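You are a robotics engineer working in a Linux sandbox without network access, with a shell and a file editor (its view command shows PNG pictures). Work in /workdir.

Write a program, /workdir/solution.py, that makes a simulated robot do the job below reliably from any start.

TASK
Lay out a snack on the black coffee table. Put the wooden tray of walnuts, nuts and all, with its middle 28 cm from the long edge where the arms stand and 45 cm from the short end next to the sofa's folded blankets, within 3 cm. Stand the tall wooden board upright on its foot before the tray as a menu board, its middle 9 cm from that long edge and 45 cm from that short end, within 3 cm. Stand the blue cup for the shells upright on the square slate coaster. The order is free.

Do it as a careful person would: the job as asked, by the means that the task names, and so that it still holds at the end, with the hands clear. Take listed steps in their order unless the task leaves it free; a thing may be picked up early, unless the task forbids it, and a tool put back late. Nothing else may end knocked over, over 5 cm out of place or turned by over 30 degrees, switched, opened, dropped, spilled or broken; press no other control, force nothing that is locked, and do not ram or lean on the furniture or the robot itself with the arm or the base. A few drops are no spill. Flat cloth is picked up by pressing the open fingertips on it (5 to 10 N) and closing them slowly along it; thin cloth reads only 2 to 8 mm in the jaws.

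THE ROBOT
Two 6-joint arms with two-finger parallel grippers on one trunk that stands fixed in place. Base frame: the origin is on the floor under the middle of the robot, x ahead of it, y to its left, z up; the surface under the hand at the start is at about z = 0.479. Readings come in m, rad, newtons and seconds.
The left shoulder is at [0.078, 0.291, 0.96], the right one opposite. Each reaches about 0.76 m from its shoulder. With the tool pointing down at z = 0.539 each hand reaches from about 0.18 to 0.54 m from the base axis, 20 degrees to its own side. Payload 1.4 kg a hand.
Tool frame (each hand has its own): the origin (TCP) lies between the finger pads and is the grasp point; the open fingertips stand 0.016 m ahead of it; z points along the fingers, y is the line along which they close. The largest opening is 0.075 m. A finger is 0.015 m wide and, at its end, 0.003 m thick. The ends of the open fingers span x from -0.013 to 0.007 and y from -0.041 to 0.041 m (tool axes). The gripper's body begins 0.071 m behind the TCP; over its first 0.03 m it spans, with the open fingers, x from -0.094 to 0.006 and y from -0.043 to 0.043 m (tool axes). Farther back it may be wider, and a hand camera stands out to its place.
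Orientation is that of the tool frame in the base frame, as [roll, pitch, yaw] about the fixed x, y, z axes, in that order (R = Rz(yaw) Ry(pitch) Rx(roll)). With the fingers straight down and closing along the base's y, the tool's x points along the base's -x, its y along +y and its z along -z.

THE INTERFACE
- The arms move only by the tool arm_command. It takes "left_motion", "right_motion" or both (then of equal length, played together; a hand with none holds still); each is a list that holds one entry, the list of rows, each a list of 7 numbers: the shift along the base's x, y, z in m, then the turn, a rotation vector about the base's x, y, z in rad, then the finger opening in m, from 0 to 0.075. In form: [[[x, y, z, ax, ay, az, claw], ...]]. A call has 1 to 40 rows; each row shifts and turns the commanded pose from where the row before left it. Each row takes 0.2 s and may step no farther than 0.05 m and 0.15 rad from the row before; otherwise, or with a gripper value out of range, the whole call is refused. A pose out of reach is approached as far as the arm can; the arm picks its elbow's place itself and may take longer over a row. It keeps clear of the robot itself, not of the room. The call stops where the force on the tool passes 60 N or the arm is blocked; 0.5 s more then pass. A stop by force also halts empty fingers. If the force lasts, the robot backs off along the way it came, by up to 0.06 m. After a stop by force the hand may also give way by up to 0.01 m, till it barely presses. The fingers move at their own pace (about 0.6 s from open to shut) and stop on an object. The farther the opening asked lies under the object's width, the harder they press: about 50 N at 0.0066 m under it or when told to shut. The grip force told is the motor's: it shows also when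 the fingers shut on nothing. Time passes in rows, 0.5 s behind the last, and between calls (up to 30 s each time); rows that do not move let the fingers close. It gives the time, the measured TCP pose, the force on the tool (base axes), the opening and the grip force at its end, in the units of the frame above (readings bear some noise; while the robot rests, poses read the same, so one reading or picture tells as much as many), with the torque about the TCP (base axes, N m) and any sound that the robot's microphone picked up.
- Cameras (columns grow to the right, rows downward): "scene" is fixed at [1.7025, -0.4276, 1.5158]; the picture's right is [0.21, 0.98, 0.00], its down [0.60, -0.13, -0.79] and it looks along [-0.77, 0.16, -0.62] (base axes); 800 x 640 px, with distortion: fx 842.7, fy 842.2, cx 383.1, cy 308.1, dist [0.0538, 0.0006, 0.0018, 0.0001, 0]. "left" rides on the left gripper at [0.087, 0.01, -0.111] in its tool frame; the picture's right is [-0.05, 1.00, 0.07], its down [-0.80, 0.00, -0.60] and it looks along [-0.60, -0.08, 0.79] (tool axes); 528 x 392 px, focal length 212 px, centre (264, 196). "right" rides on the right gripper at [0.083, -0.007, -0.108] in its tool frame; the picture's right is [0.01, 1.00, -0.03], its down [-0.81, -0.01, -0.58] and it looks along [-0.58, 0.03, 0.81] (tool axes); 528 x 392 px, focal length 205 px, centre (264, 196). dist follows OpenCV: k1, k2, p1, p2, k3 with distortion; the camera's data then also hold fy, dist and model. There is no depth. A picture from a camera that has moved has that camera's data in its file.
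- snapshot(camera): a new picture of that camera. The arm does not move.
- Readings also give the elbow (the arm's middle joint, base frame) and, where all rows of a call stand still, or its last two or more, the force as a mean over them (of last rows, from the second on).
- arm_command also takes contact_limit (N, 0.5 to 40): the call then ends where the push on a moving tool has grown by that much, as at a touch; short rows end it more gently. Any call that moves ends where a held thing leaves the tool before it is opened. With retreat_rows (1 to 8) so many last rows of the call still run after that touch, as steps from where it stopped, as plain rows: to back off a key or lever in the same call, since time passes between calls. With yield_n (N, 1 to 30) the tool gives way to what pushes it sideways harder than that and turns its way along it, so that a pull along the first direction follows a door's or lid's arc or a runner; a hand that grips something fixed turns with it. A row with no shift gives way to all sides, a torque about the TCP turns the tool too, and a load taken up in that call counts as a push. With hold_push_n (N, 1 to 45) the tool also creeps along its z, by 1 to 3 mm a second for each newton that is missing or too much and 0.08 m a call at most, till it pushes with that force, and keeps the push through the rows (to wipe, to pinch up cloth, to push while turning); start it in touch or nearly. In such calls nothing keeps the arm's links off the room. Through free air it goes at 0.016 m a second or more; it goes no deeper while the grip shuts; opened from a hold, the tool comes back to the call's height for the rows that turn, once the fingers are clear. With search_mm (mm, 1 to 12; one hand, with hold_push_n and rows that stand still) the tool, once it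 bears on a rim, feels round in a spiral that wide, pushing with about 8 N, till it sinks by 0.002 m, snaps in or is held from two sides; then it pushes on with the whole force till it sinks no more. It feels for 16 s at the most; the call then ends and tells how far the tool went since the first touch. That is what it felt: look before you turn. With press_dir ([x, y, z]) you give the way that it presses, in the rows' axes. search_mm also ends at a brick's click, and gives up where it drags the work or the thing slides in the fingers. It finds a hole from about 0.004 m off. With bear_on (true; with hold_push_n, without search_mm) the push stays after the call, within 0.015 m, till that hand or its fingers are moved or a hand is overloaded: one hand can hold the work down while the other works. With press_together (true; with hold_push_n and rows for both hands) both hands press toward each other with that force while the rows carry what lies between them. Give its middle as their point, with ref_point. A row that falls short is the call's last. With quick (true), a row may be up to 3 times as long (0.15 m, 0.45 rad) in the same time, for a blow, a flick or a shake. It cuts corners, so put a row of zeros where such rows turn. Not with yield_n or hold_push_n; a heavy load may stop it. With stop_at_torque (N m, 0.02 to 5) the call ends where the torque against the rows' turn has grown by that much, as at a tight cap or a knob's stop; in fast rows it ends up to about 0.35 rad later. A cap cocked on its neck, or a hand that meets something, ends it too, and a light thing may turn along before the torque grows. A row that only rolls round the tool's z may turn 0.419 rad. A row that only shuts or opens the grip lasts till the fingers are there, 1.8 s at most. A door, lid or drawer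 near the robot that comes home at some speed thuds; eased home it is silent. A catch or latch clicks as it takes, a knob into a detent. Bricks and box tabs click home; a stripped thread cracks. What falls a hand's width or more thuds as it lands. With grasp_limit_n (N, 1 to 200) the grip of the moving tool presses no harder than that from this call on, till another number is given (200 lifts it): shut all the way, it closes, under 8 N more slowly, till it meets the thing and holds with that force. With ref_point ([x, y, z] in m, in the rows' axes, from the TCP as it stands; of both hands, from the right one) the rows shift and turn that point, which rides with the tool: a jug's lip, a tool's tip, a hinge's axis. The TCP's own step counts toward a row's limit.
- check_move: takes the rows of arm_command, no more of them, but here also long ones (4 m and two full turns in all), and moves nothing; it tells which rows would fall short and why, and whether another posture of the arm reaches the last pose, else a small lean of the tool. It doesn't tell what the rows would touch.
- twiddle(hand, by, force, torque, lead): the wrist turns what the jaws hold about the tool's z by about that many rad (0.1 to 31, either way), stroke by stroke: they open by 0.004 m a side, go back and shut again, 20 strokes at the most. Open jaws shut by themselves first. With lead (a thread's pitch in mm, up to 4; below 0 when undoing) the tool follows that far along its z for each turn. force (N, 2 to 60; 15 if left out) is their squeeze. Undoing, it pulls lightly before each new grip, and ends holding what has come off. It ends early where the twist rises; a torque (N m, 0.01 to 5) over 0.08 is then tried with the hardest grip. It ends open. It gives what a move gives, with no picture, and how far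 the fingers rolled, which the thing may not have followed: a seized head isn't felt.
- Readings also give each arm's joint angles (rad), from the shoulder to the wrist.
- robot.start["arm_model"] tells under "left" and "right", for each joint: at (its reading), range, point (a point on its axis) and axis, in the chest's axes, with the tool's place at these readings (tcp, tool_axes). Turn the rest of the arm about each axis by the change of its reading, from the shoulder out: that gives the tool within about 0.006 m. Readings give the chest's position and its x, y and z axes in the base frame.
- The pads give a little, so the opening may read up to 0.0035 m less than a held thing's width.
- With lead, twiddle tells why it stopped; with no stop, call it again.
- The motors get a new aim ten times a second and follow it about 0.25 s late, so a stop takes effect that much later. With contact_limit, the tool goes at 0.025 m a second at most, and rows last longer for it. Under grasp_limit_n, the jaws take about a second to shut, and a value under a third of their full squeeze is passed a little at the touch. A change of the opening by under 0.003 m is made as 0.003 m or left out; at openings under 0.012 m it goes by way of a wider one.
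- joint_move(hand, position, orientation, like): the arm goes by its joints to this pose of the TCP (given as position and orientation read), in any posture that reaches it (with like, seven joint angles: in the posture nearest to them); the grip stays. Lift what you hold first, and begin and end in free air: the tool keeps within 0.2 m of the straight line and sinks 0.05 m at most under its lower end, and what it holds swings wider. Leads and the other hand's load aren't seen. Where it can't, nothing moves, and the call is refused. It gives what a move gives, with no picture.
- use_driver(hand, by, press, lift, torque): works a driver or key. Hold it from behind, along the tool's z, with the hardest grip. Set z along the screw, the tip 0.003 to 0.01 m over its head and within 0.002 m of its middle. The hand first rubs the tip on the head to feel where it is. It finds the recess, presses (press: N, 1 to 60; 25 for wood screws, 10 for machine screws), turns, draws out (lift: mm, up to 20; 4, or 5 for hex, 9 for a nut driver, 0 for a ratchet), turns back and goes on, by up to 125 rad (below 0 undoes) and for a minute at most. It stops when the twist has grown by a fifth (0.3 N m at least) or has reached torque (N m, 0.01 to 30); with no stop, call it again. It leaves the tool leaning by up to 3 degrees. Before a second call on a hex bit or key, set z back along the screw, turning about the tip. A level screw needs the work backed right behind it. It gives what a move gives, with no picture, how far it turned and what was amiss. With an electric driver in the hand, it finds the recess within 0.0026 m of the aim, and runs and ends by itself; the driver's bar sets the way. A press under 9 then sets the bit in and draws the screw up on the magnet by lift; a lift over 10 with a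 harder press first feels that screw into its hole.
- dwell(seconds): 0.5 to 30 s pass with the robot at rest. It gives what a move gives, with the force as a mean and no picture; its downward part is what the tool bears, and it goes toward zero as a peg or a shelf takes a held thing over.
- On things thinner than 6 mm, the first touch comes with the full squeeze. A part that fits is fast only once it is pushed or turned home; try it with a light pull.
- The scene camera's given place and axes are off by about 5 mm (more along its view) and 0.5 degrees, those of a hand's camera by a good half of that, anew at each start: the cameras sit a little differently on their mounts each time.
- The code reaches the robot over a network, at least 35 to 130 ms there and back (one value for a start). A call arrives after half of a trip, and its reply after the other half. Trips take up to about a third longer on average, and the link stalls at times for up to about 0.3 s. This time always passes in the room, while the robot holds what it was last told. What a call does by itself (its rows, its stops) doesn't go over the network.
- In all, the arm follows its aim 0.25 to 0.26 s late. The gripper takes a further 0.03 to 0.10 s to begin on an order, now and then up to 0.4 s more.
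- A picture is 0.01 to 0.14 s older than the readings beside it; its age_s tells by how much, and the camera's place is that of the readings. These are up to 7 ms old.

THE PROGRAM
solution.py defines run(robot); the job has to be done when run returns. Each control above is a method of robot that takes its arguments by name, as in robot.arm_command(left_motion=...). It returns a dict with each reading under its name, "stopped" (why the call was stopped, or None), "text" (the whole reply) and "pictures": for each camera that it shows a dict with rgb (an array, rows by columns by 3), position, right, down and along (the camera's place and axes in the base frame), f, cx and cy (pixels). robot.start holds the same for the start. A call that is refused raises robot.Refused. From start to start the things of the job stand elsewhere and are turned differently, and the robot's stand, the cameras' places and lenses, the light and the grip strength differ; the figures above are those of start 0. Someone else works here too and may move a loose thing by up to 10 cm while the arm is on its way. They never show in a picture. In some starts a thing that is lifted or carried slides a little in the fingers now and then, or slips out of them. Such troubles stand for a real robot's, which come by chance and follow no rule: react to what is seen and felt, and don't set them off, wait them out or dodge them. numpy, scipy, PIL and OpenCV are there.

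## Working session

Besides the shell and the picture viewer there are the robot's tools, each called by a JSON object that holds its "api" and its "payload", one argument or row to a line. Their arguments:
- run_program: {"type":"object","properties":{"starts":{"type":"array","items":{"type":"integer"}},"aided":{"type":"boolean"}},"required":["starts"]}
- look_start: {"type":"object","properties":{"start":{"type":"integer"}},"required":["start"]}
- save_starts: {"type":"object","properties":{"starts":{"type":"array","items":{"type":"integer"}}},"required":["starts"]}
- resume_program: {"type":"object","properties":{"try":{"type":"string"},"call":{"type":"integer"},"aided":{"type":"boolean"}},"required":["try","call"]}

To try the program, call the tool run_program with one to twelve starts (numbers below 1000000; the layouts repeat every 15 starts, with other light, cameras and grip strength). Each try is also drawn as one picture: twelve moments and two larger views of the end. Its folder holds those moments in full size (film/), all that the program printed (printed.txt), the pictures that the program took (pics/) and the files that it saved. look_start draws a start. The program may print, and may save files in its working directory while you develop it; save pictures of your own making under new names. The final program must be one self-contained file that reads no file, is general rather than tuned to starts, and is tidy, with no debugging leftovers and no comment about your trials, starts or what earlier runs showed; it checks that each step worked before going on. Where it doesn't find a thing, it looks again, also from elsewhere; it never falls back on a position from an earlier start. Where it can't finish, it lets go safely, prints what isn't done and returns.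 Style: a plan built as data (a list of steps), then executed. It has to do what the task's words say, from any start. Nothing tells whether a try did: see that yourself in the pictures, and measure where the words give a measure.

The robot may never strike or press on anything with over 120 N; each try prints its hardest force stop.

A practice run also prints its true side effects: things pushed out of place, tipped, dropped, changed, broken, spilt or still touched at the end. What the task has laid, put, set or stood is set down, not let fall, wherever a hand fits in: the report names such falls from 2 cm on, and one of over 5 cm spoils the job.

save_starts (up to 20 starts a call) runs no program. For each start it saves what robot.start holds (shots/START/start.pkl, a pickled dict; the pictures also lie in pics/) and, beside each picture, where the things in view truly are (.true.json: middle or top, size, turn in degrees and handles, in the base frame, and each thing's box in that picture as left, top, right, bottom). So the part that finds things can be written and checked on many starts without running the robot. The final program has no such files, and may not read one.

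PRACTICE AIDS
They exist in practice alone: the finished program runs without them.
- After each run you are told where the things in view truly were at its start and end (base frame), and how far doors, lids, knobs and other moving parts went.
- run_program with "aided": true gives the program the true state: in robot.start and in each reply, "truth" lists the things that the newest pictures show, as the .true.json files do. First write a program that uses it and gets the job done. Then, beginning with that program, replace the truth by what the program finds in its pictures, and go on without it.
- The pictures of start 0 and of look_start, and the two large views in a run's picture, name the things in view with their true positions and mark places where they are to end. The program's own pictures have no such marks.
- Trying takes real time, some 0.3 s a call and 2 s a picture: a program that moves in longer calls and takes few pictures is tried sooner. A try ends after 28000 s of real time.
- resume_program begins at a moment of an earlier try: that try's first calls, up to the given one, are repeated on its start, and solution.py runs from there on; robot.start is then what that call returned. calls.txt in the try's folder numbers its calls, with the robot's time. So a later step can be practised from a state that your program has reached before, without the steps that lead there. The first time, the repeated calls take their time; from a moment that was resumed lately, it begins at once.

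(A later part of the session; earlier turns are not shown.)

```bash
cd /workdir; cat dev/p2_view.py dev/p3_things.py | head -560
```

```text
# ---------------------------------------------------------------- pictures

class View:
    """A picture together with the camera that took it."""

    def __init__(self, picture):
        self.rgb = np.ascontiguousarray(picture["rgb"], np.uint8)
        axes = np.column_stack([picture[key] for key in ("right", "down", "along")])
        self.pose = Pose(picture["position"], Rotation.from_matrix(axes).as_matrix())
        self.focal = np.array([picture["f"], picture.get("fy", picture["f"])], float)
        self.centre = np.array([picture["cx"], picture["cy"]], float) - 0.5
        self.dist = np.array(picture.get("dist", np.zeros(5)), float)
        self.free = np.ones(self.rgb.shape[:2], np.float32)     # 0 where the robot hides the room

        smooth = cv2.GaussianBlur(self.rgb.astype(np.float32), (0, 0), 0.7)
        self.tone = np.sqrt(smooth + 4)
        balanced = self._balanced(smooth)
        hue, sat, val = cv2.split(cv2.cvtColor(balanced, cv2.COLOR_RGB2HSV))
        chroma = sat * val
        red, green, blue = cv2.split(np.log(balanced + 12))
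        self.green = green - 0.35 * red - 0.65 * blue
        slope = length(np.concatenate(np.gradient(self.tone, axis=(0, 1)), 2))
        slope = cv2.medianBlur(np.clip(100 * slope, 0, 255).astype(np.uint8), 9)
        self.patterned = ramp(slope.astype(np.float32), 22, 42)
        grey = np.maximum(ramp(sat, 0.3, 0.14), ramp(chroma, 14, 7))
        self.colour = {
            "wood": ramp(abs(wrap(hue - 30, 360)), 34, 24) * ramp(sat, 0.2, 0.38) * ramp(chroma, 10, 22),
            "blue": ramp(abs(hue - 212), 40, 25) * ramp(sat, 0.24, 0.4) * ramp(chroma, 7, 16),
            "slate": ramp(sat, 0.4, 0.28) * ramp(val, 25, 45),
            "grey": grey,
            "plain": grey * (1 - self.patterned),
        }

    @staticmethod
    def _balanced(image):
        """Takes out the colour cast, judged by the many grey surfaces of the room."""
        pixels = image[::4, ::4].reshape(-1, 3)
        logs = np.log(pixels[(pixels.min(1) > 25) & (pixels.max(1) < 230)])
        if len(logs) < 100:
            return image
        tints = logs - logs.mean(1, keepdims=True)
        cast = np.zeros(3)
        for width in (0.15, 0.1, 0.07, 0.05, 0.04):
            weight = np.exp(-0.5 * (length(tints - cast) / width) ** 2) + 1e-9
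            cast = weight @ tints / weight.sum()
        return (image * np.exp(-cast)).astype(np.float32)

    def moved(self, motion):
        view = copy.copy(self)
        view.pose = motion @ self.pose
        return view

    def project(self, points):
        local = (np.asarray(points) - self.pose.pos) @ self.pose.rot
        depth = np.maximum(local[..., 2], 1e-3)
        x, y = local[..., 0] / depth, local[..., 1] / depth
        if self.dist.any():
            k1, k2, p1, p2, k3 = self.dist
            r2 = np.minimum(x * x + y * y, 2.0)
            radial = 1 + r2 * (k1 + r2 * (k2 + r2 * k3))
            x, y = (x * radial + 2 * p1 * x * y + p2 * (r2 + 2 * x * x),
                    y * radial + 2 * p2 * x * y + p1 * (r2 + 2 * y * y))
        return np.stack([x, y], -1) * self.focal + self.centre

    @staticmethod
    def at(image, pixels):
        """The image's values at a 2-D array of pixel places; 0 outside it."""
        places = np.clip(pixels, -1e4, 1e4).astype(np.float32)
        return cv2.remap(image, places, None, cv2.INTER_LINEAR, borderMode=cv2.BORDER_CONSTANT)

    def plan(self, frame, us, vs, height=0.0):
        """Pixel places of a level grid in the given frame: the picture as seen from above."""
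        u, v = np.meshgrid(us, vs, indexing="ij")
        return self.project(frame(np.stack([u, v, np.full_like(u, height)], -1)))

    def outline(self, points):
        pixels = np.clip(self.project(points), -4000, 4000)
        return cv2.convexHull(np.round(pixels).astype(np.int32))

    def without(self, solids):
        """The same view with what lies behind these convex solids marked as hidden."""
        view = copy.copy(self)
        view.free = self.free.copy()
        for points in solids:
            cv2.fillConvexPoly(view.free, self.outline(points), 0.0)
        return view


@dataclass
class Edge:
    """A straight edge between two corners of a model; what it bounds lies to its right."""
    a: int
    b: int
    look: str       # a colour, "table", "seam" (a thin line), "hollow" (darker within) or "crease" (any step)


def edge_evidence(view, pixels, normal, look, reach):
    """How well each place beside the pixels shows an edge: (offsets, evidence, is in sight)."""
    offsets = np.arange(-2 * reach - 6, 2 * reach + 7) / 2
    places = pixels[:, None] + offsets[:, None] * normal

    def beside(values, half_pixels):
        return values[:, 6 + half_pixels:len(offsets) - 6 + half_pixels]

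    tone = view.at(view.tone, places)
    free = view.at(view.free, places) > 0.99
    free = beside(free, -4) & beside(free, 4)
    if look in ("seam", "table"):
        tone = ndimage.uniform_filter1d(tone, 5, axis=0, mode="nearest")
        grey = view.at(view.colour["grey"], places)
    if look == "seam":
        light = tone.mean(2)
        step = np.maximum(np.minimum(beside(light, -4), beside(light, 4)) - beside(light, 0), 0)
        evidence = step / (step + 0.25) * beside(grey, -6) * beside(grey, 6)
    elif look == "table":
        step = length(beside(tone, 2) - beside(tone, -2))
        rough = length(beside(tone, -3) - beside(tone, -6))
        evidence = step / (step + 0.7 + 2 * rough) * beside(grey, -6)
    elif look == "hollow":
        step = np.maximum((beside(tone, 2) - beside(tone, -2)).mean(2), 0)
        evidence = step / (step + 0.6) * (0.4 + 0.6 * beside(view.at(view.colour["blue"], places), 2))
    else:
        step = length(beside(tone, 2) - beside(tone, -2))
        evidence = step / (step + 1.5)
        if look != "crease":
            colour = view.at(view.colour[look], places)
            evidence *= np.maximum(beside(colour, -3), beside(colour, -6))
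            if look in ("wood", "blue"):
                evidence *= 1 - 0.7 * np.minimum(beside(colour, 3), beside(colour, 6))
    return offsets[6:-6], evidence * free, free[:, 2 * reach]


def match_edge(view, corners, edge, reach):
    """Finds the straight line in the picture, within `reach` pixels, that shows a model's edge.

    Gives, for each sample along the edge that is in sight: its share of the way from a to b,
    the pixel found for it, the edge's normal and the evidence.
    """
    a, b = corners[edge.a], corners[edge.b]
    shares = np.linspace(0, 1, 100)
    pixels = view.project(a + shares[:, None] * (b - a))
    shown = np.all((pixels > 2) & (pixels < np.array(view.rgb.shape[1::-1]) - 3), axis=1)
    if shown.sum() < 2:
        return None
    shares, pixels = shares[shown], pixels[shown]
    way = length(pixels - pixels[0])
    if way[-1] < 1.5:
        return None
    count = int(np.clip(way[-1] / 3, 1, 120))
    along = (np.arange(count) + 0.5) / count
    shares = np.interp(along * way[-1], way, shares)
    dx, dy = (pixels[-1] - pixels[0]) / way[-1]
    normal = np.array([dy, -dx])
    pixels = view.project(a + shares[:, None] * (b - a))
    offsets, evidence, in_sight = edge_evidence(view, pixels, normal, edge.look, reach)
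    if not in_sight.any():
        return None

    first, last = np.indices((len(offsets),) * 2).reshape(2, -1)
    gentle = abs(first - last) <= 0.4 * way[-1]
    lines = np.rint(first[gentle, None] + (last - first)[gentle, None] * along).astype(int)
    samples = np.arange(count)
    favoured = evidence * np.exp(-0.5 * (offsets / (1.3 * reach)) ** 2)
    line = lines[favoured[samples, lines].sum(1).argmax()]
    near = np.clip(line[:, None] + np.arange(-2, 3), 0, len(offsets) - 1)
    peak = evidence[samples[:, None], near] ** 6 + 1e-12
    found = (peak * offsets[near]).sum(1) / peak.sum(1)
    return (shares[in_sight], (pixels + found[:, None] * normal)[in_sight],
            np.tile(normal, (in_sight.sum(), 1)), evidence[samples, line][in_sight])


def fit_edges(view, corners_at, edges_at, spread, reaches):
    """Fits a model to a picture. Its parameters start at zero and are trusted to within `spread`.

    corners_at(x) gives the model's corners and edges_at(x) the edges to be seen between them.
    Gives the parameters, the mean evidence along the fitted edges and the number of samples.
    """
    spread = np.asarray(spread, float)
    loose = np.flatnonzero(spread)
    x = np.zeros(len(spread))
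    for reach in reaches:
        corners = corners_at(x)
        matches = [(edge, match_edge(view, corners, edge, reach)) for edge in edges_at(x)]
        matches = [(edge, match) for edge, match in matches if match]
        if not matches:
            return x, 0.0, 0
        share, target, normal, evidence = map(np.concatenate, zip(*(m for _, m in matches)))
        a, b = np.repeat([(edge.a, edge.b) for edge, _ in matches], [len(m[0]) for _, m in matches], axis=0).T

        def misses(values):
            points = corners_at(values)
            points = points[a] + share[:, None] * (points[b] - points[a])
            return ((view.project(points) - target) * normal).sum(1)

        for tolerance in (reach, reach / 3, max(reach / 6, 0.7)):
            miss = misses(x)
            slopes = np.column_stack([(misses(x + 0.01 * step) - miss) / 0.01
                                      for step in np.diag(spread)[loose]])
            trust = 0.3 * evidence / (1 + (miss / tolerance) ** 2) ** 2
            weighted = slopes.T * trust
            x[loose] -= spread[loose] * np.linalg.solve(weighted @ slopes + np.eye(len(loose)),
                                                        weighted @ miss + x[loose] / spread[loose])
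    return x, float(np.mean(evidence * np.exp(-0.5 * (misses(x) / 1.2) ** 2))), len(evidence)


# ---------------------------------------------------------------- the table

def table_model():
    """Corners and edges of the top. Table frame: x away from the robot, y toward the blankets."""
    u, v = TABLE_HALF
    corners = [(-u, -v, 0), (-u, v, 0), (u, v, 0), (u, -v, 0)]
    edges = [Edge(k, (k + 1) % 4, "table") for k in range(4)]
    for seam in TABLE_SEAMS:
        edges.append(Edge(len(corners), len(corners) + 1, "seam"))
        corners += [(seam, -v, 0), (seam, v, 0)]
    return np.array(corners, float), edges


def table_middles(view, frame, axis):
    """Where along one axis of the frame the table's middle may lie: (score, offset), best first."""
    cell = 0.003
    offsets = np.arange(-TABLE_HALF[axis] - 0.3, TABLE_HALF[axis] + 0.3, cell)
    breadth = np.arange(-0.9, 0.9, 0.02) * TABLE_HALF[1 - axis]
    places = view.plan(frame, breadth, offsets).swapaxes(0, 1) if axis else view.plan(frame, offsets, breadth)
    tone = cv2.blur(view.at(view.tone, places), (7, 1))
    plain = view.at(view.colour["plain"], places)

    step = length(np.roll(tone, 1, 0) - np.roll(tone, -1, 0))
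    step = ndimage.maximum_filter1d(step / (step + 1.0), 4, axis=0)
    band = ndimage.uniform_filter1d(plain, 13, axis=0, mode="nearest")
    before, after = np.roll(band, 9, 0), np.roll(band, -9, 0)
    half = round(TABLE_HALF[axis] / cell)
    middles = np.arange(half + 15, len(offsets) - half - 15)
    score = ((step * after + 0.3 * (after - before)).mean(1)[middles - half]
             + (step * before + 0.3 * (before - after)).mean(1)[middles + half])
    if axis == 0:
        light = tone.mean(2)
        dip = np.maximum(np.minimum(np.roll(light, 2, 0), np.roll(light, -2, 0)) - light, 0)
        dip = (ndimage.maximum_filter1d(dip / (dip + 0.25), 4, axis=0) * before * after).mean(1)
        score += 2 * sum(dip[middles + round(seam / cell)] for seam in TABLE_SEAMS)
    peaks = np.flatnonzero(score == ndimage.maximum_filter1d(score, 9))
    return sorted(zip(score[peaks], offsets[middles[peaks]]), reverse=True)


def fit_table(view, guess, with_ends):
    """The table's pose, the view with its camera set level with the table, and the evidence."""
    corners, edges = table_model()
    if not with_ends:
        edges = [edge for edge in edges if corners[edge.a, 0] == corners[edge.b, 0]]

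    def poses(x):
        table = Pose.level(*(guess.pos + x[:3]), guess.yaw + x[3])
        return table, nudge(np.array([0, 0, 0, x[4], x[5], 0]), view.pose.pos)

    def corners_at(x):
        table, levelling = poses(x)
        return (levelling.inverse() @ table)(corners)

    x, evidence, _ = fit_edges(view, corners_at, lambda x: edges,
                               [0.05, 0.05, 0.015, 0.05, 0.01, 0.01], (6, 3, 2))
    table, levelling = poses(x)
    return table, view.moved(levelling), evidence


def find_table(view):
    """The table's pose and the levelled view, or None. The long lines come first, then the ends."""
    guesses = []
    for height in TABLE_Z_ROUGHLY + np.array([-0.03, -0.015, 0, 0.015, 0.03]):
        frames = [Pose.level(0.62, -0.1, height, yaw) for yaw in np.arange(-15, 16) * DEG]
        scored = [(score, frame @ Pose((u, 0, 0))) for frame in frames
                  for score, u in table_middles(view, frame, 0)[:2]]
        guesses += [guess for _, guess in sorted(scored, key=lambda pair: -pair[0])[:3]]
    strip, view, _ = max((fit_table(view, guess, with_ends=False) for guess in guesses), key=lambda fit: fit[2])

    results = []
    for _, v in table_middles(view, strip, 1)[:4]:
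        for doubt in (-0.01, 0, 0.01):
            table, levelled, evidence = fit_table(view, strip @ Pose((0, v + doubt, 0)), with_ends=True)
            ends = [score for score, offset in table_middles(levelled, table, 1) if abs(offset) < 0.01]
            results.append((max(ends, default=0) + 6 * evidence, table, levelled))
    find_table.dbg = results #DBG
    score, table, levelled = max(results, key=lambda result: result[0])
    return (table, levelled) if score > 2.0 else None


# ---------------------------------------------------------------- the things

@dataclass(frozen=True)
class Kind:
    colour: str
    size: tuple         # usual extent along the thing's x, y, z
    stretch: tuple      # how far its size may differ: as a whole, then along x, y, z
    period: float       # the turn after which it looks the same; 0 for a round thing


KINDS = {
    "box": Kind("wood", (0.251, 0.31, 0.085), (0.06, 0, 0, 0), np.pi),
    "tray": Kind("wood", (0.15, 0.2, 0.03), (0.004, 0, 0, 0), np.pi),
    "board": Kind("wood", (0.08, 0.222, 0.358), (0, 0.05, 0.05, 0.05), np.pi),
    "cup": Kind("blue", (0.077, 0.077, 0.087), (0.03, 0, 0, 0), 0),
    "coaster": Kind("slate", (0.094, 0.094, 0.006), (0.03, 0, 0, 0), np.pi / 2),
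}

# Shapes, as shares of the thing's size.
CUP_PROFILE = ((0.31, 0.0), (0.42, 0.15), (0.495, 0.34), (0.47, 1.0))       # (radius, height)
CUP_MOUTH = 0.41                                                            # inner radius of the rim
BOARD_PROFILE = ((0.415, 0.0), (0.5, 0.555), (0.28, 1.0))                   # (half width, height)
BOARD_HALF_THICKNESS = 0.118
BOARD_FOOT = (0.365, 0.03)                                                  # half length and height

TRAY_WALL = 0.006
NUT_RADIUS = 0.016


def block(half_x, half_y, low, high):
    return np.array([(x, y, z) for z in (low, high)
                     for x, y in ((-half_x, -half_y), (-half_x, half_y), (half_x, half_y), (half_x, -half_y))])


def ring(radius, height, count=20):
    angles = np.arange(count) * 2 * np.pi / count
    return np.column_stack([radius * np.cos(angles), radius * np.sin(angles), np.full(count, height)])


SOLIDS = {      # convex parts of each thing at unit size
    "box": [block(0.5, 0.5, 0, 1)],
    "tray": [block(0.5, 0.5, 0, 1)],
    "coaster": [block(0.5, 0.5, 0, 1)],
    "cup": [np.vstack([ring(radius, height) for radius, height in CUP_PROFILE])],
    "board": [np.vstack([block(BOARD_HALF_THICKNESS, half, z, z)[:4] for half, z in BOARD_PROFILE]),
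              *(block(0.25 - BOARD_HALF_THICKNESS / 2, BOARD_FOOT[0], 0, BOARD_FOOT[1])
                + (side * (0.25 + BOARD_HALF_THICKNESS / 2), 0, 0) for side in (-1, 1))],
}
RIMS = {        # the look and the corners of an edge that shows on a thing's top, within its outline
    "cup": ("hollow", ring(CUP_MOUTH, 1)[::-1]),
    "board": ("crease", SOLIDS["board"][0][-4:]),
}


@dataclass
class Thing:
    """A thing of the job. Its pose is that of the middle of its underside."""
    name: str
    pose: Pose
    size: np.ndarray
    evidence: float = 0.0

    @property
    def kind(self):
        return KINDS[self.name]

    @property
    def top(self):
        return self.pose(UP * self.size[2])

    def solids(self):
        return [self.pose(solid * self.size) for solid in SOLIDS[self.name]]

    def corners(self):
        rim = RIMS[self.name][1] if self.name in RIMS else np.empty((0, 3))
        return np.vstack([*self.solids(), self.pose(rim * self.size)])

    def at(self, pose):
        return replace(self, pose=pose)

    def distance(self, points):
        """How far the points lie outside it."""
        local = self.pose.inverse()(points)
        nearest = np.inf
        for solid in SOLIDS[self.name]:
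            half = np.ptp(solid, axis=0) / 2 * self.size
            beyond = abs(local - solid.min(0) * self.size - half) - half
            if not self.kind.period:
                beyond = np.stack([length(local[..., :2]) - half[0], beyond[..., 2]], -1)
            nearest = np.minimum(nearest, length(np.maximum(beyond, 0)) + np.minimum(beyond.max(-1), 0))
        return nearest

    def footprint(self):
        """Points round its outline as seen from above, in its own frame."""
        if not self.kind.period:
            return ring(0.5, 0, 12) * self.size
        rectangles = [block(*(abs(solid).max(0) * self.size)[:2], 0, 0)[:4] for solid in SOLIDS[self.name][:2]]
        return np.vstack([np.linspace(a, b, 1 + int(length(b - a) / 0.018), endpoint=False)
                          for corners in rectangles for a, b in zip(corners, np.roll(corners, -1, 0))])

    def varied(self, x):
        """Shifted by x[:3], turned by x[3:6] about its top and stretched by x[6:10]."""
        return replace(self, pose=nudge(x, self.top) @ self.pose, size=self.size * (1 + x[6] + x[7:10]))

    def edges(self, view, first=0):
        """The edges of its outline and rim in the view; its corners are numbered from `first` on."""
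        pixels = [view.project(solid).astype(np.float32) for solid in self.solids()]
        hulls = [cv2.convexHull(points) for points in pixels]
        edges = []
        for points, own in zip(pixels, hulls):
            order = cv2.convexHull(points, returnPoints=False).ravel()
            for a, b in zip(order, np.roll(order, -1)):
                probes = points[a] + np.array([[0.25], [0.75]]) * (points[b] - points[a])
                if not any(cv2.pointPolygonTest(hull, tuple(probe), True) > 0.5
                           for hull in hulls if hull is not own for probe in probes):
                    edges.append(Edge(first + a, first + b, self.kind.colour))
            first += len(points)
        look, rim = RIMS.get(self.name, (None, ()))
        return edges + [Edge(first + k, first + (k + 1) % len(rim), look) for k in range(len(rim))]


def border_probes(name):
    """Pairs of points just inside and just outside a thing's edges, in its own frame."""
    size, pairs = np.array(KINDS[name].size), []

    def add(point, outward, inset=0.007, outset=0.014):
        pairs.append((point - inset * np.array(outward), point + outset * np.array(outward)))

    def add_rectangle(corners, count, outset):
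        for a, b in zip(corners, np.roll(corners, -1, 0)):
            for share in (np.arange(count) + 0.5) / count:
                add(a + share * (b - a), np.cross(UP, b - a) / length(b - a), outset / 2, outset)

    if name == "cup":
        for outward in ring(1, 0, 12):
            for radius, height in CUP_PROFILE:
                add((radius * outward + UP * height) * size, outward)
    elif name == "board":
        add_rectangle(block(0.5, BOARD_FOOT[0], 0, BOARD_FOOT[1])[4:] * size, 3, 0.018)
        for z in (0.15, 0.35, 0.55, 0.75, 0.92):
            half = np.interp(z, *np.array(BOARD_PROFILE).T[::-1]) * size[1]
            for side, face in itertools.product((-1, 1), repeat=2):
                add(np.array([0, side * (half - 0.015), z * size[2]]), (0.8 * face, side, 0), 0, 0.035)
        for y in (-0.03, 0, 0.03):
            add(np.array([0, y, 0.92 * size[2]]), UP, 0, 0.08)
    else:
        add_rectangle(block(0.5, 0.5, 0.5, 0.5)[:4] * size, 6, 0.009 + size[2] / 3)
    return np.array(pairs)


def thing_guesses(view, table, name, count=6):
    """The poses on the table at which the picture looks most like the thing."""
    kind, cell, pad = KINDS[name], 0.005, 50
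    us, vs = (np.arange(-half - pad * cell, half + pad * cell, cell) for half in TABLE_HALF - 0.02)
    probes = border_probes(name)
    layers = np.dstack([view.colour[kind.colour], view.free,
                        14 * view.green + 0.35 * view.tone.mean(2), view.colour["grey"]])
    plans = {z: cv2.split(view.at(layers, view.plan(table, us, vs, z))) for z in np.unique(probes[..., 2])}

    def beside(point, yaw):
        i, j = pad + np.rint((turn(UP * yaw) @ point)[:2] / cell).astype(int)
        return [layer[i:i + len(us) - 2 * pad, j:j + len(vs) - 2 * pad] for layer in plans[point[2]]]

    yaws = np.arange(0, max(kind.period, 0.01), 7.5 * DEG)
    scores = []
    for yaw in yaws:
        contrast = filled = 0
        for inner, outer in probes:
            (inside, free_in, tint_in, _), (outside, free_out, tint_out, grey) = beside(inner, yaw), beside(outer, yaw)
            step = np.clip(tint_in - tint_out, -0.6, 0.6) * grey / 0.6 if name == "coaster" else 1 - outside
            contrast = contrast + inside * step * free_in * free_out
            filled = filled + inside * free_in + 0.8 * (1 - free_in)
        scores.append(contrast / len(probes) * (filled / len(probes)) ** 3)
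    best, best_yaw = np.max(scores, 0), yaws[np.argmax(scores, 0)]
    peaks = np.argwhere((best == ndimage.maximum_filter(best, 7)) & (best > max(0.05, 0.5 * best.max())))
    peaks = sorted(peaks, key=lambda peak: -best[tuple(peak)])[:count]
    return [Thing(name, table @ Pose.level(us[i + pad], vs[j + pad], 0, best_yaw[i, j]), np.array(kind.size),
                  best[i, j]) for i, j in peaks]


def fit_thing(view, thing, shift=(0.02, 0.02, 0), lean=0.0, yaw=0.15, resize=False, reaches=(7, 4, 2, 2)):
    """The thing with its outline fitted to the picture, and the evidence for it."""
    kind = thing.kind
    spread = [*shift, lean, lean, yaw * bool(kind.period), *np.multiply(kind.stretch, resize)]
    x, evidence, samples = fit_edges(view, lambda x: thing.varied(x).corners(),
                                     lambda x: thing.varied(x).edges(view), spread, reaches)
    thing = thing.varied(x)
    return replace(thing, evidence=evidence * min(1, samples / 15) * likeness(view, thing))


def share_in_sight(view, thing):
    inside = np.zeros_like(view.free)
    for solid in thing.solids():
        cv2.fillConvexPoly(inside, view.outline(solid), 1.0)
    return float((inside * view.free).sum() / (inside.sum() + 1))


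def likeness(view, thing):
    """How much of what is in sight within the thing's outline has its colour, and its nuts if any."""
    inside = view.free - view.without(thing.solids()).free
    share = (inside * view.colour[thing.kind.colour]).sum() / (inside.sum() + 20)
    if thing.name == "tray":
        share *= ramp((inside * view.patterned).sum() / (inside.sum() + 20), -0.1, 0.2)
    return float(share)


def find_thing(view, table, name):
    """Searches the whole table for a thing that stands on it; None if the picture shows none."""
    guesses = thing_guesses(view, table, name)
    if name == "box":
        guesses = [guess.varied(np.array([0, 0, 0, 0, 0, yaw, scale, 0, 0, 0]))
                   for guess in guesses[:3] for yaw in (0, np.pi / 2) for scale in (-0.05, 0.07)]
    fits = [(guess.evidence, fit_thing(view, guess, resize=True, reaches=(9, 6, 4, 2, 2))) for guess in guesses]
    find_thing.dbg = fits #DBG
    if not fits:
        return None
    contrast, thing = max(fits, key=lambda fit: fit[0] + 3 * fit[1].evidence)
    return thing if contrast > 0.1 and thing.evidence > 0.2 else None


def find_nuts(view, tray):
    """The places of the walnuts in the tray's frame, from a close picture of it."""
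    cell = 0.002
    us, vs = (np.arange(-half, half, cell) for half in tray.size[:2] / 2 - TRAY_WALL - NUT_RADIUS + 0.004)
    places = np.stack([*np.meshgrid(us, vs, indexing="ij"), np.full((len(us), len(vs)), NUT_RADIUS + 0.005)], -1)
    centres = tray.pose(places)
    sight = centres - view.pose.pos
    aside = np.cross(sight, view.pose.rot[:, 0])
    axes = [way / length(way)[..., None] for way in (aside, np.cross(sight, aside))]
    roundness = 0
    for cos, sin, _ in ring(1, 0, 24):
        pixels = [view.project(centres + radius * (cos * axes[0] + sin * axes[1]))
                  for radius in NUT_RADIUS + np.arange(-3, 4) * 0.0008]
        tones = np.array([view.at(view.tone, circle) for circle in pixels])
        step = length(tones[2:] - tones[:-2]).max(0) * view.at(view.free, pixels[-1])
        roundness = roundness + step / (step + 0.6)
    nuts, enough = [], 0.84 * roundness.max()
    while roundness.max() > enough:
        nuts.append(places.reshape(-1, 3)[roundness.argmax()])
        roundness[length(places - nuts[-1]) < 1.6 * NUT_RADIUS] = 0
    return np.reshape(nuts, (-1, 3))
```

```bash
cd /workdir; ls runs; cat runs/011_start12/dbg.txt | cut -c1-220 | head -150
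```

```text
002_start13
003_start0
006_start1
007_start0
008_start1
008_start10
008_start13
008_start5
009_start10
010_start10
011_start12
011_start14
011_start8
found box [182.9  22.3   0. ] [252.3 311.7  85.5] 0.478
found tray [-51.6 -89.    0. ] [149.9 199.9  30. ] 0.673
found board [-137.3  453.9    0. ] [ 79.7 214.  365.2] 0.64
found cup [-321.7 -176.1    0. ] [76.4 76.4 86.4] 0.51
found coaster [-197.3  -53.7    0. ] [92.8 92.8  5.9] 0.662
  loc [-9.7 -3.6  7.4] [-1.2 -4.8 -0.4] [35.5 41.1 35.5 41.1] V[1]
  loc [-7.3 -4.1 -7.3] [ 1.6 -1.2 -0.5] [34.4 34.5 34.4 34.5]
STEP tray miss 243 V[4]
direct inf right 0
stopover 18.8
 plan tray right [-200.   140.9    0. ] True [-72.  -3.  26.] 32 [-6, 30]
  loc [ -8.1 -16.5   3.9] [-1.5 -4.  -0.2] [40.3 40.2 40.6 40.2] V[5]
  sight [-0.3 -3.8  0. ] 0.761 V[7]
  nuts 9 0.004 19.1
  loc [ -6.8 -22.4   2. ] [-1.5 -3.7 -0.3] [32.6 32.5]
  sight [-0.2 -1.4  0.1] 0.589 V[9]
  miss [2.9 1.8 3.1]
  * shut t 37.2 w 5.6 est [-47.8 -91.8  19.1] tilt 0.8 TRUE [-45.  -94.3  15. ] tilt 0 low 0
  lift 5 [-5.8 -1.5 -4.6] [ 0.2  1.4 -0.4]
  loc [ -6.4 -24.9   0.7] [-1.8 -3.2  0.1] [45.5 45.6] V[10]
  held [-0.3  0.3  1.6] [-0.3 -0.2  0.3] 0.541 V[12]
  * watch t 39.8 w 5.6 est [-57.2 -98.6  26.3] tilt 1.8 TRUE [-57.6 -98.4  26. ] tilt 2 low 6
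route [[-58.0, -99.0, 0.0], [-140.0, 1.0, -0.0], [-140.0, 1.0, -0.0], [-200.0, 141.0, -0.0]] 0.393 0.407
  * free t 47.5 w 21 est [-111.1   -3.6   15. ] tilt 0.0 TRUE [-107.4  -34.5   19. ] tilt 2 low 0
## tray: the right arm stopped in row 12 (right hand): the held thing left the tool; the commanded pose is now the measured one; looking again
STEP tray miss 182 V[13]
direct inf right 0
stopover 15.1
 plan tray right [-200.   117.1    0. ] True [-72.  -3.  26.] 26 [37, 31]
  loc [-12.8 -13.2   6.3] [-0.4 -4.8 -1.2] [35.  35.  35.  35.1] V[14]
  sight [ 0.2 -0.1 -0. ] 0.751 V[16]
  nuts 10 -2.08e-17 24
  loc [-12.6 -12.8   6.5] [-0.5 -4.7 -1.4] [33.6 33.6]
  sight [ 0.1  0.5 -0. ] 0.747 V[18]
  miss [14.2  5.6  6.3]
  * shut t 73.6 w 5.6 est [-99.7 -17.5  23.4] tilt 2.7 TRUE [-94.1 -26.3  21. ] tilt 1 low 5
  lift 5 [-9.9 -5.1 -9.3] [ 0.5  1.9 -0.3]
  lift 6.92 [-3.1 -2.7 -2.9] [ 0.5  1.2 -0.3]
  loc [ -3.9 -19.9   9.3] [-1.3 -4.2  0.1] [51.5 51.9] V[19]
  held [-0.3 -0.3  2.7] [-0.5 -0.   0. ] 0.579 V[21]
  * watch t 77.8 w 5.6 est [-105.3  -34.1   33.6] tilt 1.9 TRUE [-108.6  -32.6   33. ] tilt 3 low 11
route [[-106.0, -34.0, -2.0], [-160.0, 16.0, -0.0], [-160.0, 16.0, -0.0], [-200.0, 117.0, -0.0]] 0.262 0.284
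lost coaster 0.0923 0.661
found coaster [166.7 347.9   0. ] [92.8 92.8  5.9] 0.475
  loc [ -4.9 -19.6  11. ] [-1.  -4.3 -0.3] [37.5 39.3] V[22]
  held [ -2.   -6.  -16.4] [-9.1  5.6  0.1] 0.559 V[24]
  * watch t 81 w 5.3 est [-142.    20.4   31.4] tilt 7.5 TRUE [-144.8   14.4   19. ] tilt 3 low 0
route [[-143.0, 18.0, -0.0], [-143.0, 18.0, -0.0], [-143.0, 18.0, 0.0], [-200.0, 117.0, 0.0]] 0.135 0.139
  * free t 91 w 21 est [-176.  138.   15.] tilt 0.0 TRUE [-173.9  106.2   18. ] tilt 2 low 0
## tray: the right arm stopped in row 14 (right hand): the held thing left the tool; the commanded pose is now the measured one; looking again
STEP tray miss 106 V[25]
direct 6.22 left 1
stopover 12.7
 plan tray left [-90. 153.   0.] False [-72.   3.  26.] 32 [48, 0]
  loc [-5.1  4.5 -5. ] [ 1.5 -0.4 -0.2] [34.2 33.6 34.2 34.1] V[26]
  sight [0.5 1.2 0.7] 0.619 V[28]
  nuts 5 -2.08e-17 24
  loc [-2.9 10.8 -5. ] [ 1.6 -0.3  0.2] [34.2 34.3]
  sight [-0.  -0.8  0.3] 0.577 V[30]
  miss [-0.3 -1.3  0.3]
  * shut t 117 w 5.6 est [-176.1  113.2   16.2] tilt 0.3 TRUE [-173.9  106.2   18. ] tilt 2 low 0
  lift 5 [-2.6  0.7 -5.7] [0.3 0.8 0.3]
  * free t 124 w 21 est [-157.2  105.1   15. ] tilt 0.0 TRUE [-166.8  104.9   18. ] tilt 2 low 0
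## tray: the left arm stopped in row 1 (left hand): the held thing left the tool; the commanded pose is now the measured one; looking again
STEP tray miss 101 V[31]
direct 7.03 left 1
stopover 14.6
 plan tray left [-90. 153.   0.] False [-72.1   3.   26.1] 32 [46, 0]
  loc [-6.   3.  -5.6] [ 1.6 -0.7 -0.3] [35.  34.3 35.  35.1] V[32]
  sight [0.3 1.1 0.6] 0.617 V[34]
  nuts 6 -2.08e-17 24
  loc [-6.2 -0.1 -5.6] [ 1.6 -0.3 -0.5] [33.2 34. ]
  sight [-0.7 -7.   0.5] 0.572 V[36]
  miss [-0.6  0.4  1. ]
  * shut t 150 w 5.6 est [-169.9  105.8   16.5] tilt 0.5 TRUE [-165.7  104.    18. ] tilt 2 low 0
  lift 5 [ -7.6   4.3 -11.7] [0.5 2.  0.8]
  lift 7.3 [-0.3 -0.1 -5.5] [0.  1.1 0.8]
  lift 8.39 [ 4.7 -3.4 -1.4] [-0.4  0.4  0.8]
  loc [-4.8 -2.5 -6.1] [ 2.1  0.  -0.2] [35.8 35.7] V[37]
  held [ 0.1  0.9 -0.1] [-1.6 -0.7 -0.4] 0.536 V[39]
  * watch t 154 w 5.6 est [-163.5  103.5   31.3] tilt 1.6 TRUE [-163.5  102.1   32. ] tilt 2 low 13
route [[-164.0, 103.0, 2.0], [-164.0, 103.0, 2.0], [-164.0, 103.0, -0.0], [-90.0, 153.0, -0.0]] 0.112 0.167
  loc [-3.1 -4.4 -1.1] [ 1.7 -0.8 -0.5] [36.8 39.1] V[40]
  held [-0.1  0.2 -0.2] [-0.2  0.  -0. ] 0.468 V[42]
  * watch t 158 w 5.6 est [-68.  145.1  58.3] tilt 2.9 TRUE [-69.6 141.5  54. ] tilt 1 low 36
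route [[-67.0, 145.0, 1.0], [-120.0, 145.0, 0.0], [-120.0, 145.0, 0.0], [-90.0, 153.0, 0.0]] 0.105 0.268
  loc [-2.5 -4.7 -5.1] [ 2.2  0.4 -0.4] [32.7 32.7] V[43]
  held [0.1 0.6 0.5] [ 0.4  0.5 -0.1] 0.489 V[45]
  * watch t 163 w 5.6 est [-113.2  145.9   26.3] tilt 2.0 TRUE [-115.1  145.5   26. ] tilt 2 low 8
  loc [-2.8 -5.3 -0.4] [ 1.8 -0.6 -0.5] [37.1 43.6] V[46]
  held [-0.1  0.1 -0.2] [-0.3 -0.1  0. ] 0.478 V[48]
  * watch t 166 w 5.6 est [-69.9 145.9  58. ] tilt 3.3 TRUE [-72.8 143.2  53. ] tilt 2 low 34
route [[-69.0, 146.0, 1.0], [-120.0, 146.0, 0.0], [-120.0, 146.0, 0.0], [-90.0, 153.0, 0.0]] 0.103 0.243
  loc [-2.  -5.  -4.6] [ 2.3  0.2 -0.5] [30.5 30.5] V[49]
  held [0.  0.3 0.5] [ 0.4  0.5 -0.1] 0.49 V[51]
  * watch t 171 w 5.6 est [-111.   145.8   29.4] tilt 1.5 TRUE [-114.1  145.6   28. ] tilt 1 low 11
  loc [-3.  -5.5 -1.1] [ 2.  -0.6 -0.6] [37.8 38.4] V[52]
  held [-0.  -0.5 -0.3] [-0.2 -0.3  0. ] 0.488 V[54]
  * watch t 174 w 5.6 est [-74.6 146.2  53.2] tilt 2.5 TRUE [-76.7 142.9  48. ] tilt 2 low 30
  * low t 177 w 5.6 est [-87.4 152.3  25.7] tilt 0.9 TRUE [-90.4 149.7  21. ] tilt 1 low 4
  feel [ 3.9 -2.1  1.5] 0 [2.1, 0.1, 4.0]
  * set t 184 w 5.6 est [-85.  151.5  18.5] tilt 1.0 TRUE [-86.4 150.   15. ] tilt 0 low 0
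  * free t 188 w 20.6 est [-84.8 151.4  15.1] tilt 0.0 TRUE [-91.5 150.6  15. ] tilt 0 low 0
STEP tray miss 14.5 V[55]
STEP cup miss 716 V[56]
direct inf right 0
stopover inf
direct inf right 0
stopover inf
## cup: no hand has a clear way to move the cup
STEP board miss 328 V[57]
direct 0.564 left 0
 plan board left [-268.  153.    0.] False [ -0.    3.  341.2] 22 [59, 85]
  loc [-4.5 -4.9 -6.6] [ 0.7  0.4 -0.1] [34.8 34.8 34.8 34.7] V[58]
  sight [ 1.6 -0.4 -0. ] 0.543 V[60]
  loc [-4.2 -6.1 -7. ] [ 0.6  0.2 -0.2] [37.1 37.2]
  sight [ 0.2 -0.  -0. ] 0.545 V[62]
  miss [ 0.2  0.2 -0.9]
  * shut t 215 w 17.1 est [-138.4  452.8  176.6] tilt 0.5 TRUE [-137.2  443.7  184. ] tilt 0 low 0
  lift 9 [ -2.7   1.1 -14.7] [-0.6  1.   0.5]
  lift 11.5 [ -6.3   1.  -12.6] [-0.8  2.   0.5]
  lift 13.6 [ -4.8   1.1 -10.3] [-0.8  1.6  0.6]
  loc [ -6.6  -7.6 -11.9] [ 0.6  0.7 -0.3] [31.4 31.3] V[63]
  held [3.7 1.4 1. ] [ 0.1 -0.6  0.1] 0.468 V[65]
  * watch t 220 w 17.1 est [-146.5  451.2  185.6] tilt 1.6 TRUE [-146.1  442.   188. ] tilt 1 low 2
route [[-151.0, 449.0, 90.0], [-268.0, 399.0, 0.0], [-268.0, 153.0, 0.0], [-268.0, 153.0, 0.0]] 0.468 0.486
  loc [-5.9 -8.7 -7. ] [ 1.1  0.8 -0.6] [36.2 36.2] V[66]
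  held [ 0.  -0.3  0.1] [-0.1  0.  -0.2] 0.5 V[68]
  * watch t 227 w 17.1 est [-207.7  428.6  200.4] tilt 0.8 TRUE [-209.5  421.3  199. ] tilt 1 low 14
  loc [-4.9 -6.3 -4.1] [ 2.   0.6 -0.7] [31.5 31.7] V[69]
  held [ 0.3  1.1 -0.4] [ 0.2 -0.  -0.2] 0.484 V[71]
  * watch t 231 w 17.1 est [-262.1  410.1  198.4] tilt 1.7 TRUE [-264.   401.5  195. ] tilt 1 low 11
  loc [-6.9 -4.9 -6. ] [ 2.1  0.  -0.4] [31.3 31.3] V[72]
  held [-0.2  0.2  0.1] [0.  0.  0.1] 0.497 V[74]
  * watch t 234 w 17.1 est [-261.8  289.   194.5] tilt 0.6 TRUE [-261.5  281.3  194. ] tilt 0 low 10
  loc [-6.1 -4.7 -4.5] [ 2.3 -0.5 -0.1] [34.3 34.2] V[75]
  held [ 0.2 -0.6  0.2] [-0.1 -0.  -0. ] 0.48 V[77]
  * watch t 238 w 17.1 est [-265.2  154.7  206.9] tilt 0.7 TRUE [-264.9  148.5  204. ] tilt 1 low 19
  * low t 241 w 17.1 est [-264.2  152.9  191. ] tilt 0.5 TRUE [-262.8  146.7  189. ] tilt 1 low 3
  feel [ 1.1 -1.2  2.4] 0.1 [4.2, -2.7, 7.3]
  * set t 248 w 17.1 est [-265.5  151.5  184.7] tilt 0.5 TRUE [-264.6  144.5  184. ] tilt 0 low 0
  * free t 254 w 64.8 est [-263.9  151.2  181.8] tilt 0.0 TRUE [-263.6  144.6  184. ] tilt 0 low 0
STEP board miss 2.48 V[78]
STEP tray miss 14.6 V[79, 80]
STEP cup miss 716 V[81]
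direct inf right 0
stopover inf
direct inf right 0
stopover inf
## cup: no hand has a clear way to move the cup
```

```bash
cd /workdir; cut -c1-250 runs/011_start12/moves.txt | sed -n 1,75p; ls runs/011_start12; ls runs/011_start12/film | head -20
```

```text
2.4 right n8 read-cmd [-1.1 -1.5 -6.4] [-0.3  0.9 -0.1] lee 36 F [-3.4, -0.4, -2.7] w 74.9 | 
7.8 right n24 read-cmd [1.1 0.  1. ] [-0.3 -0.   0.2] lee 62 F [1.3, -2.5, 1.4] w 74.9 | 
9.3 left n5 read-cmd [-2.1  1.2 -5.8] [0.3 0.9 0.1] lee 41 F [-0.9, 0.6, -2.1] w 74.9 | 
14.8 left n24 read-cmd [-0.7 -1.9 -0.2] [ 0.3  0.1 -0. ] lee 62 F [-2.8, -6.9, -2.1] w 74.9 | 
27.9 right n31 read-cmd [ 3.6 -0.2  4.2] [-0.3 -0.5 -0.2] lee 26 F [-10.4, 0.0, 4.8] w 21.3 | 
30.5 right n6 read-cmd [ 2.9 -3.6  4.1] [-0.4 -0.2 -0. ] lee 16 F [-6.8, -0.3, 5.0] w 21.3 | 
32.3 right n4 read-cmd [ 5.1 -3.4  5.2] [-0.1 -0.7  0.2] lee 15 F [-9.9, -1.0, 7.4] w 21.3 | 
34.5 right n6 read-cmd [ 8.  -1.5  8.5] [ 0.2 -0.5 -0.2] lee 4 F [-7.6, -1.6, 7.6] w 21.0 | 
35.4 right n1 read-cmd [10.9  0.3 11.6] [ 0.5 -0.9 -0.4] lee 4 F [0.8, -0.3, 3.4] w 21.0 | 
37.2 right n4 read-cmd [11.6  0.6 11.7] [ 0.8 -1.1 -0.3] lee 4 F [-0.6, 0.3, 3.3] w 5.6 | 
39.8 right n10 read-cmd [-30.5  -6.6 -24.9] [-0.9  5.2 -0.4] lee 10 F [5.9, -0.6, -9.2] w 5.6 | 
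44.1 right n14 read-cmd [  4.5 -19.4  -6.3] [-0.2  0.9  0.2] lee 55 F [-0.2, 0.0, 0.0] w 0.0 | 
45.7 right n4 read-cmd [-5.5 -4.4 -6.4] [-0.1  1.   0. ] lee 54 F [-0.4, -0.1, 0.5] w 21.0 | 
47.5 right n6 read-cmd [ -8.3  -5.1 -12.7] [-0.3  1.  -0.1] lee 74 F [3.6, 1.9, -5.0] w 21.0 | 
54.6 right n32 read-cmd [-4.1 -0.8 -5.3] [ 0.5 -0.8  0.2] lee 57 F [-1.8, 6.6, -3.1] w 21.0 | 
64.6 right n33 read-cmd [-2.9 -2.2 -1. ] [ 0.   0.3 -0.1] lee 71 F [-4.8, -1.7, 3.4] w 21.0 | 
67.3 right n6 read-cmd [-3.  -1.1 -0.5] [ 0.5 -0.1  0. ] lee 40 F [-5.0, -1.0, 4.0] w 21.0 | 
68.9 right n4 read-cmd [-3.4 -0.5 -0.7] [ 0.6  0.2 -0.1] lee 34 F [-2.6, -0.6, 4.3] w 21.0 | 
70.8 right n5 read-cmd [7.1 3.7 7. ] [ 1.  -0.8  0.2] lee 22 F [-7.1, -1.4, 8.4] w 21.0 | 
72.2 right n4 read-cmd [21.3  9.2 13.3] [ 2.2 -3.3  0.4] lee 25 F [3.5, 1.5, 3.3] w 21.0 | 
73.6 right n4 read-cmd [18.8 10.6 13.3] [ 2.9 -2.7  0.1] lee 25 F [-0.3, -0.4, 5.4] w 5.6 | 
76.3 right n10 read-cmd [-32.7 -13.8 -27.3] [-0.9  5.2 -0.3] lee 30 F [0.5, -0.5, -4.6] w 5.6 | 
77.8 right n4 read-cmd [-34.7 -14.8 -27.8] [-1.3  5.8 -0.3] lee 29 F [-7.2, -2.9, 0.2] w 5.6 | 
81.0 right n9 read-cmd [ -9.6  -9.5 -12. ] [-0.4  1.7 -0.1] lee 53 F [3.8, 1.3, -3.6] w 5.3 | 
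83.4 right n4 read-cmd [-13.   -6.7 -13.2] [-1.1  1.9  0. ] lee 56 F [2.9, 1.5, -3.9] w 5.3 | 
84.2 right n1 read-cmd [-15.2  -7.6 -14.2] [-0.9  2.4  0.1] lee 57 F [2.9, 2.8, -1.7] w 5.3 | 
87.8 right n14 read-cmd [-5.3 -9.2 -6.6] [-0.4  1.3  0.5] lee 54 F [0.7, -0.4, -1.2] w 0.0 | 
89.4 right n4 read-cmd [-7.9 -4.  -6.4] [-0.3  1.4  0.5] lee 55 F [-0.2, 0.5, -0.1] w 21.0 | 
91.0 right n5 read-cmd [ -9.3  -6.6 -13.6] [-0.6  1.3  0.2] lee 67 F [2.3, 3.0, -3.7] w 21.0 | 
98.5 right n34 read-cmd [-7.7 -1.1 -7.2] [ 1.2 -1.4  0.1] lee 61 F [-1.9, 5.0, -1.2] w 21.0 | 
109.0 left n33 read-cmd [ 1.7 -3.   4.1] [-0.1 -0.9  0.3] lee 80 F [-3.3, 2.2, 4.0] w 20.6 | 
111.6 left n6 read-cmd [ 3.  -1.4  4.4] [-0.2 -0.4 -0.1] lee 61 F [-2.5, 2.1, 3.6] w 20.6 | 
113.3 left n4 read-cmd [ 2.3 -1.7  4.5] [-0.6  0.1 -0.3] lee 57 F [-1.5, 1.7, 3.2] w 20.6 | 
115.2 left n5 read-cmd [ 2.  -2.9  4.8] [-0.7 -0.1 -0.2] lee 47 F [-2.9, 1.8, 3.6] w 20.6 | 
116.8 left n4 read-cmd [ 2.5 -3.1  4.5] [-0.3 -0.1 -0.2] lee 47 F [-3.5, 2.6, 3.8] w 5.6 | 
119.3 left n9 read-cmd [-24.1  14.3 -23.3] [2.5 4.1 0.4] lee 57 F [2.2, -1.3, -7.2] w 5.6 | 
120.6 left n1 read-cmd [ -9.3   6.3 -11.8] [1.1 1.6 0.3] lee 58 F [-0.9, 1.7, 1.5] w 0.0 | 
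122.6 left n4 read-cmd [-3.9  3.4 -7.6] [0.5 0.8 0.3] lee 57 F [-0.8, -0.1, -0.6] w 21.0 | 
124.4 left n6 read-cmd [ -7.6   5.  -14.7] [0.8 1.4 0.2] lee 77 F [2.3, -1.3, -2.6] w 21.0 | 
131.5 left n32 read-cmd [-2.8  0.2 -6.7] [-0.7 -1.   0.2] lee 57 F [-1.1, -6.8, -3.5] w 21.0 | 
142.0 left n33 read-cmd [-0.7 -0.1 -3. ] [0.6 0.  0.7] lee 78 F [-6.3, 1.7, 4.6] w 21.0 | 
144.6 left n6 read-cmd [-2.7  1.7 -4.1] [1.1 0.7 0.6] lee 63 F [-2.3, 1.7, 3.8] w 21.0 | 
146.2 left n4 read-cmd [-1.5  2.4 -3.8] [0.8 0.9 0.2] lee 59 F [-2.5, 1.8, 3.4] w 21.0 | 
148.1 left n5 read-cmd [-2.1  2.8 -2.7] [0.2 0.9 0.3] lee 48 F [-2.6, 2.1, 3.5] w 21.0 | 
149.9 left n4 read-cmd [-1.6  2.4 -3.4] [0.3 1.  0.2] lee 48 F [-3.2, 2.1, 4.9] w 5.6 | 
152.1 left n8 read-cmd [-29.7  17.9 -30. ] [2.7 5.4 0.8] lee 57 F [2.5, -1.0, -8.6] w 5.6 | 
153.5 left n4 read-cmd [-32.5  19.8 -32.2] [3.2 6.  0.8] lee 58 F [-0.9, 0.5, -5.3] w 5.6 | 
154.3 left n1 read-cmd [-32.3  19.5 -32.1] [3.3 6.1 0.9] lee 58 F [3.0, -0.7, -10.6] w 5.6 | 
158.0 left n11 read-cmd [-22.4   9.5 -21.3] [2.5 4.5 1.1] lee 5 F [-8.5, 3.0, 2.0] w 5.6 | 
160.5 left n4 read-cmd [-24.4  10.4 -21.6] [2.  5.5 1. ] lee 5 F [-7.6, 2.6, 1.4] w 5.6 | 
161.2 left n1 read-cmd [-27.   12.5 -26.2] [1.7 5.7 1.1] lee 5 F [1.3, 0.2, -3.9] w 5.6 | 
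163.4 left n8 read-cmd [-33.4  17.9 -35.1] [3.  6.2 1. ] lee 27 F [5.0, -2.3, -8.5] w 5.6 | 
165.7 left n5 read-cmd [-22.7   8.8 -21.2] [2.3 4.6 1.4] lee 10 F [-5.0, 1.1, 0.7] w 5.6 | 
168.2 left n4 read-cmd [-28.   10.8 -27.6] [1.8 5.5 1.2] lee 4 F [5.4, -1.7, -10.4] w 5.6 | 
169.1 left n1 read-cmd [-30.4  13.8 -30.3] [2.1 5.9 1.3] lee 4 F [8.6, -3.2, -11.5] w 5.6 | 
171.3 left n8 read-cmd [-32.   16.6 -32.4] [3.1 5.9 1.2] lee 29 F [6.7, -2.8, -9.4] w 5.6 | 
173.6 left n5 read-cmd [-26.6  10.1 -23.4] [2.6 5.4 1.5] lee 12 F [-9.6, 3.3, 2.8] w 5.6 | 
176.4 left n8 read-cmd [-23.3   9.  -19.1] [2.3 4.6 1.2] lee 7 F [-11.9, 3.5, 5.4] w 5.6 | 
177.2 left n1 read-cmd [-21.8   8.7 -17.7] [1.9 4.1 1.1] lee 6 F [4.2, -1.2, -4.5] w 5.6 | 
178.9 left n5 read-cmd [-18.    7.8 -14.3] [1.8 3.9 0.9] lee 6 F [3.4, -1.3, -3.2] w 5.6 | 
181.1 left n8 read-cmd [ 2.7 -2.1  4.5] [-0.1  0.2  0. ] lee 4 F [-4.0, 1.0, 6.0] w 5.6 | 
182.5 left n4 read-cmd [ 3.9 -2.1  8.5] [-0.1  0.7  0.4] lee 4 F [2.1, 0.1, 4.0] w 5.6 | 
183.9 left n4 read-cmd [ 0.7 -0.3  2.6] [-0.1  1.   0.4] lee 5 F [7.8, -1.7, -1.5] w 5.6 | 
185.8 left n4 read-cmd [-0.8  0.4  0.5] [-0.1  1.2  0.3] lee 5 F [2.5, -0.5, -1.2] w 20.6 | 
188.0 left n8 read-cmd [ -9.2   4.3 -14.9] [0.9 1.5 0.1] lee 35 F [3.8, -1.8, -3.5] w 20.6 | 
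195.1 left n32 read-cmd [-2.7  0.8 -5.1] [-0.3 -1.2  0. ] lee 56 F [-1.7, -3.9, -0.9] w 20.6 | 
202.4 left n19 read-cmd [-4.2  4.4 -2.5] [-0.3 -0.2  1.3] lee 32 F [-11.0, -1.6, -1.2] w 64.8 | 
204.7 left n4 read-cmd [-3.   3.8 -0.5] [-0.9  0.1  1.1] lee 38 F [6.7, 0.8, 1.7] w 64.8 | 
206.3 left n4 read-cmd [-5.1  1.8 -6.8] [-1.5  0.8  0.7] lee 44 F [-2.5, 0.1, 0.3] w 64.8 | 
207.1 left n1 read-cmd [ -6.7   1.4 -10.3] [-1.4  1.3  0.6] lee 44 F [0.7, 0.2, 0.5] w 64.8 | 
207.9 left n1 read-cmd [ -5.8   1.3 -13.3] [-1.2  1.2  0.5] lee 43 F [-1.6, -0.5, -0.7] w 64.8 | 
210.5 left n7 read-cmd [-1.7  2.3  1.9] [-0.9 -0.2  0.4] lee 57 F [-1.0, 0.0, 1.9] w 64.8 | 
211.9 left n4 read-cmd [-1.5  2.5  1. ] [-0.7 -0.3  0.3] lee 59 F [0.6, -0.3, 1.1] w 64.8 | 
214.9 left n9 read-cmd [-3.4  1.9 -3.3] [-1.   0.3  0.7] lee 59 F [-2.6, 0.8, -0.3] w 17.1 | 
217.6 left n10 read-cmd [-24.   -1.3 -53. ] [-1.4  7.2  0.6] lee 53 F [-3.4, -0.6, -11.0] w 17.1 | 
calls.txt
dbg.txt
film
film.png
moves.txt
pics
printed.txt
solution.py
texts.txt
views.pkl
00_0s.png
01_28s.png
02_65s.png
03_98s.png
04_131s.png
05_166s.png
06_195s.png
07_239s.png
08_261s.png
09_262s.png
10_264s.png
11_264s.png
```

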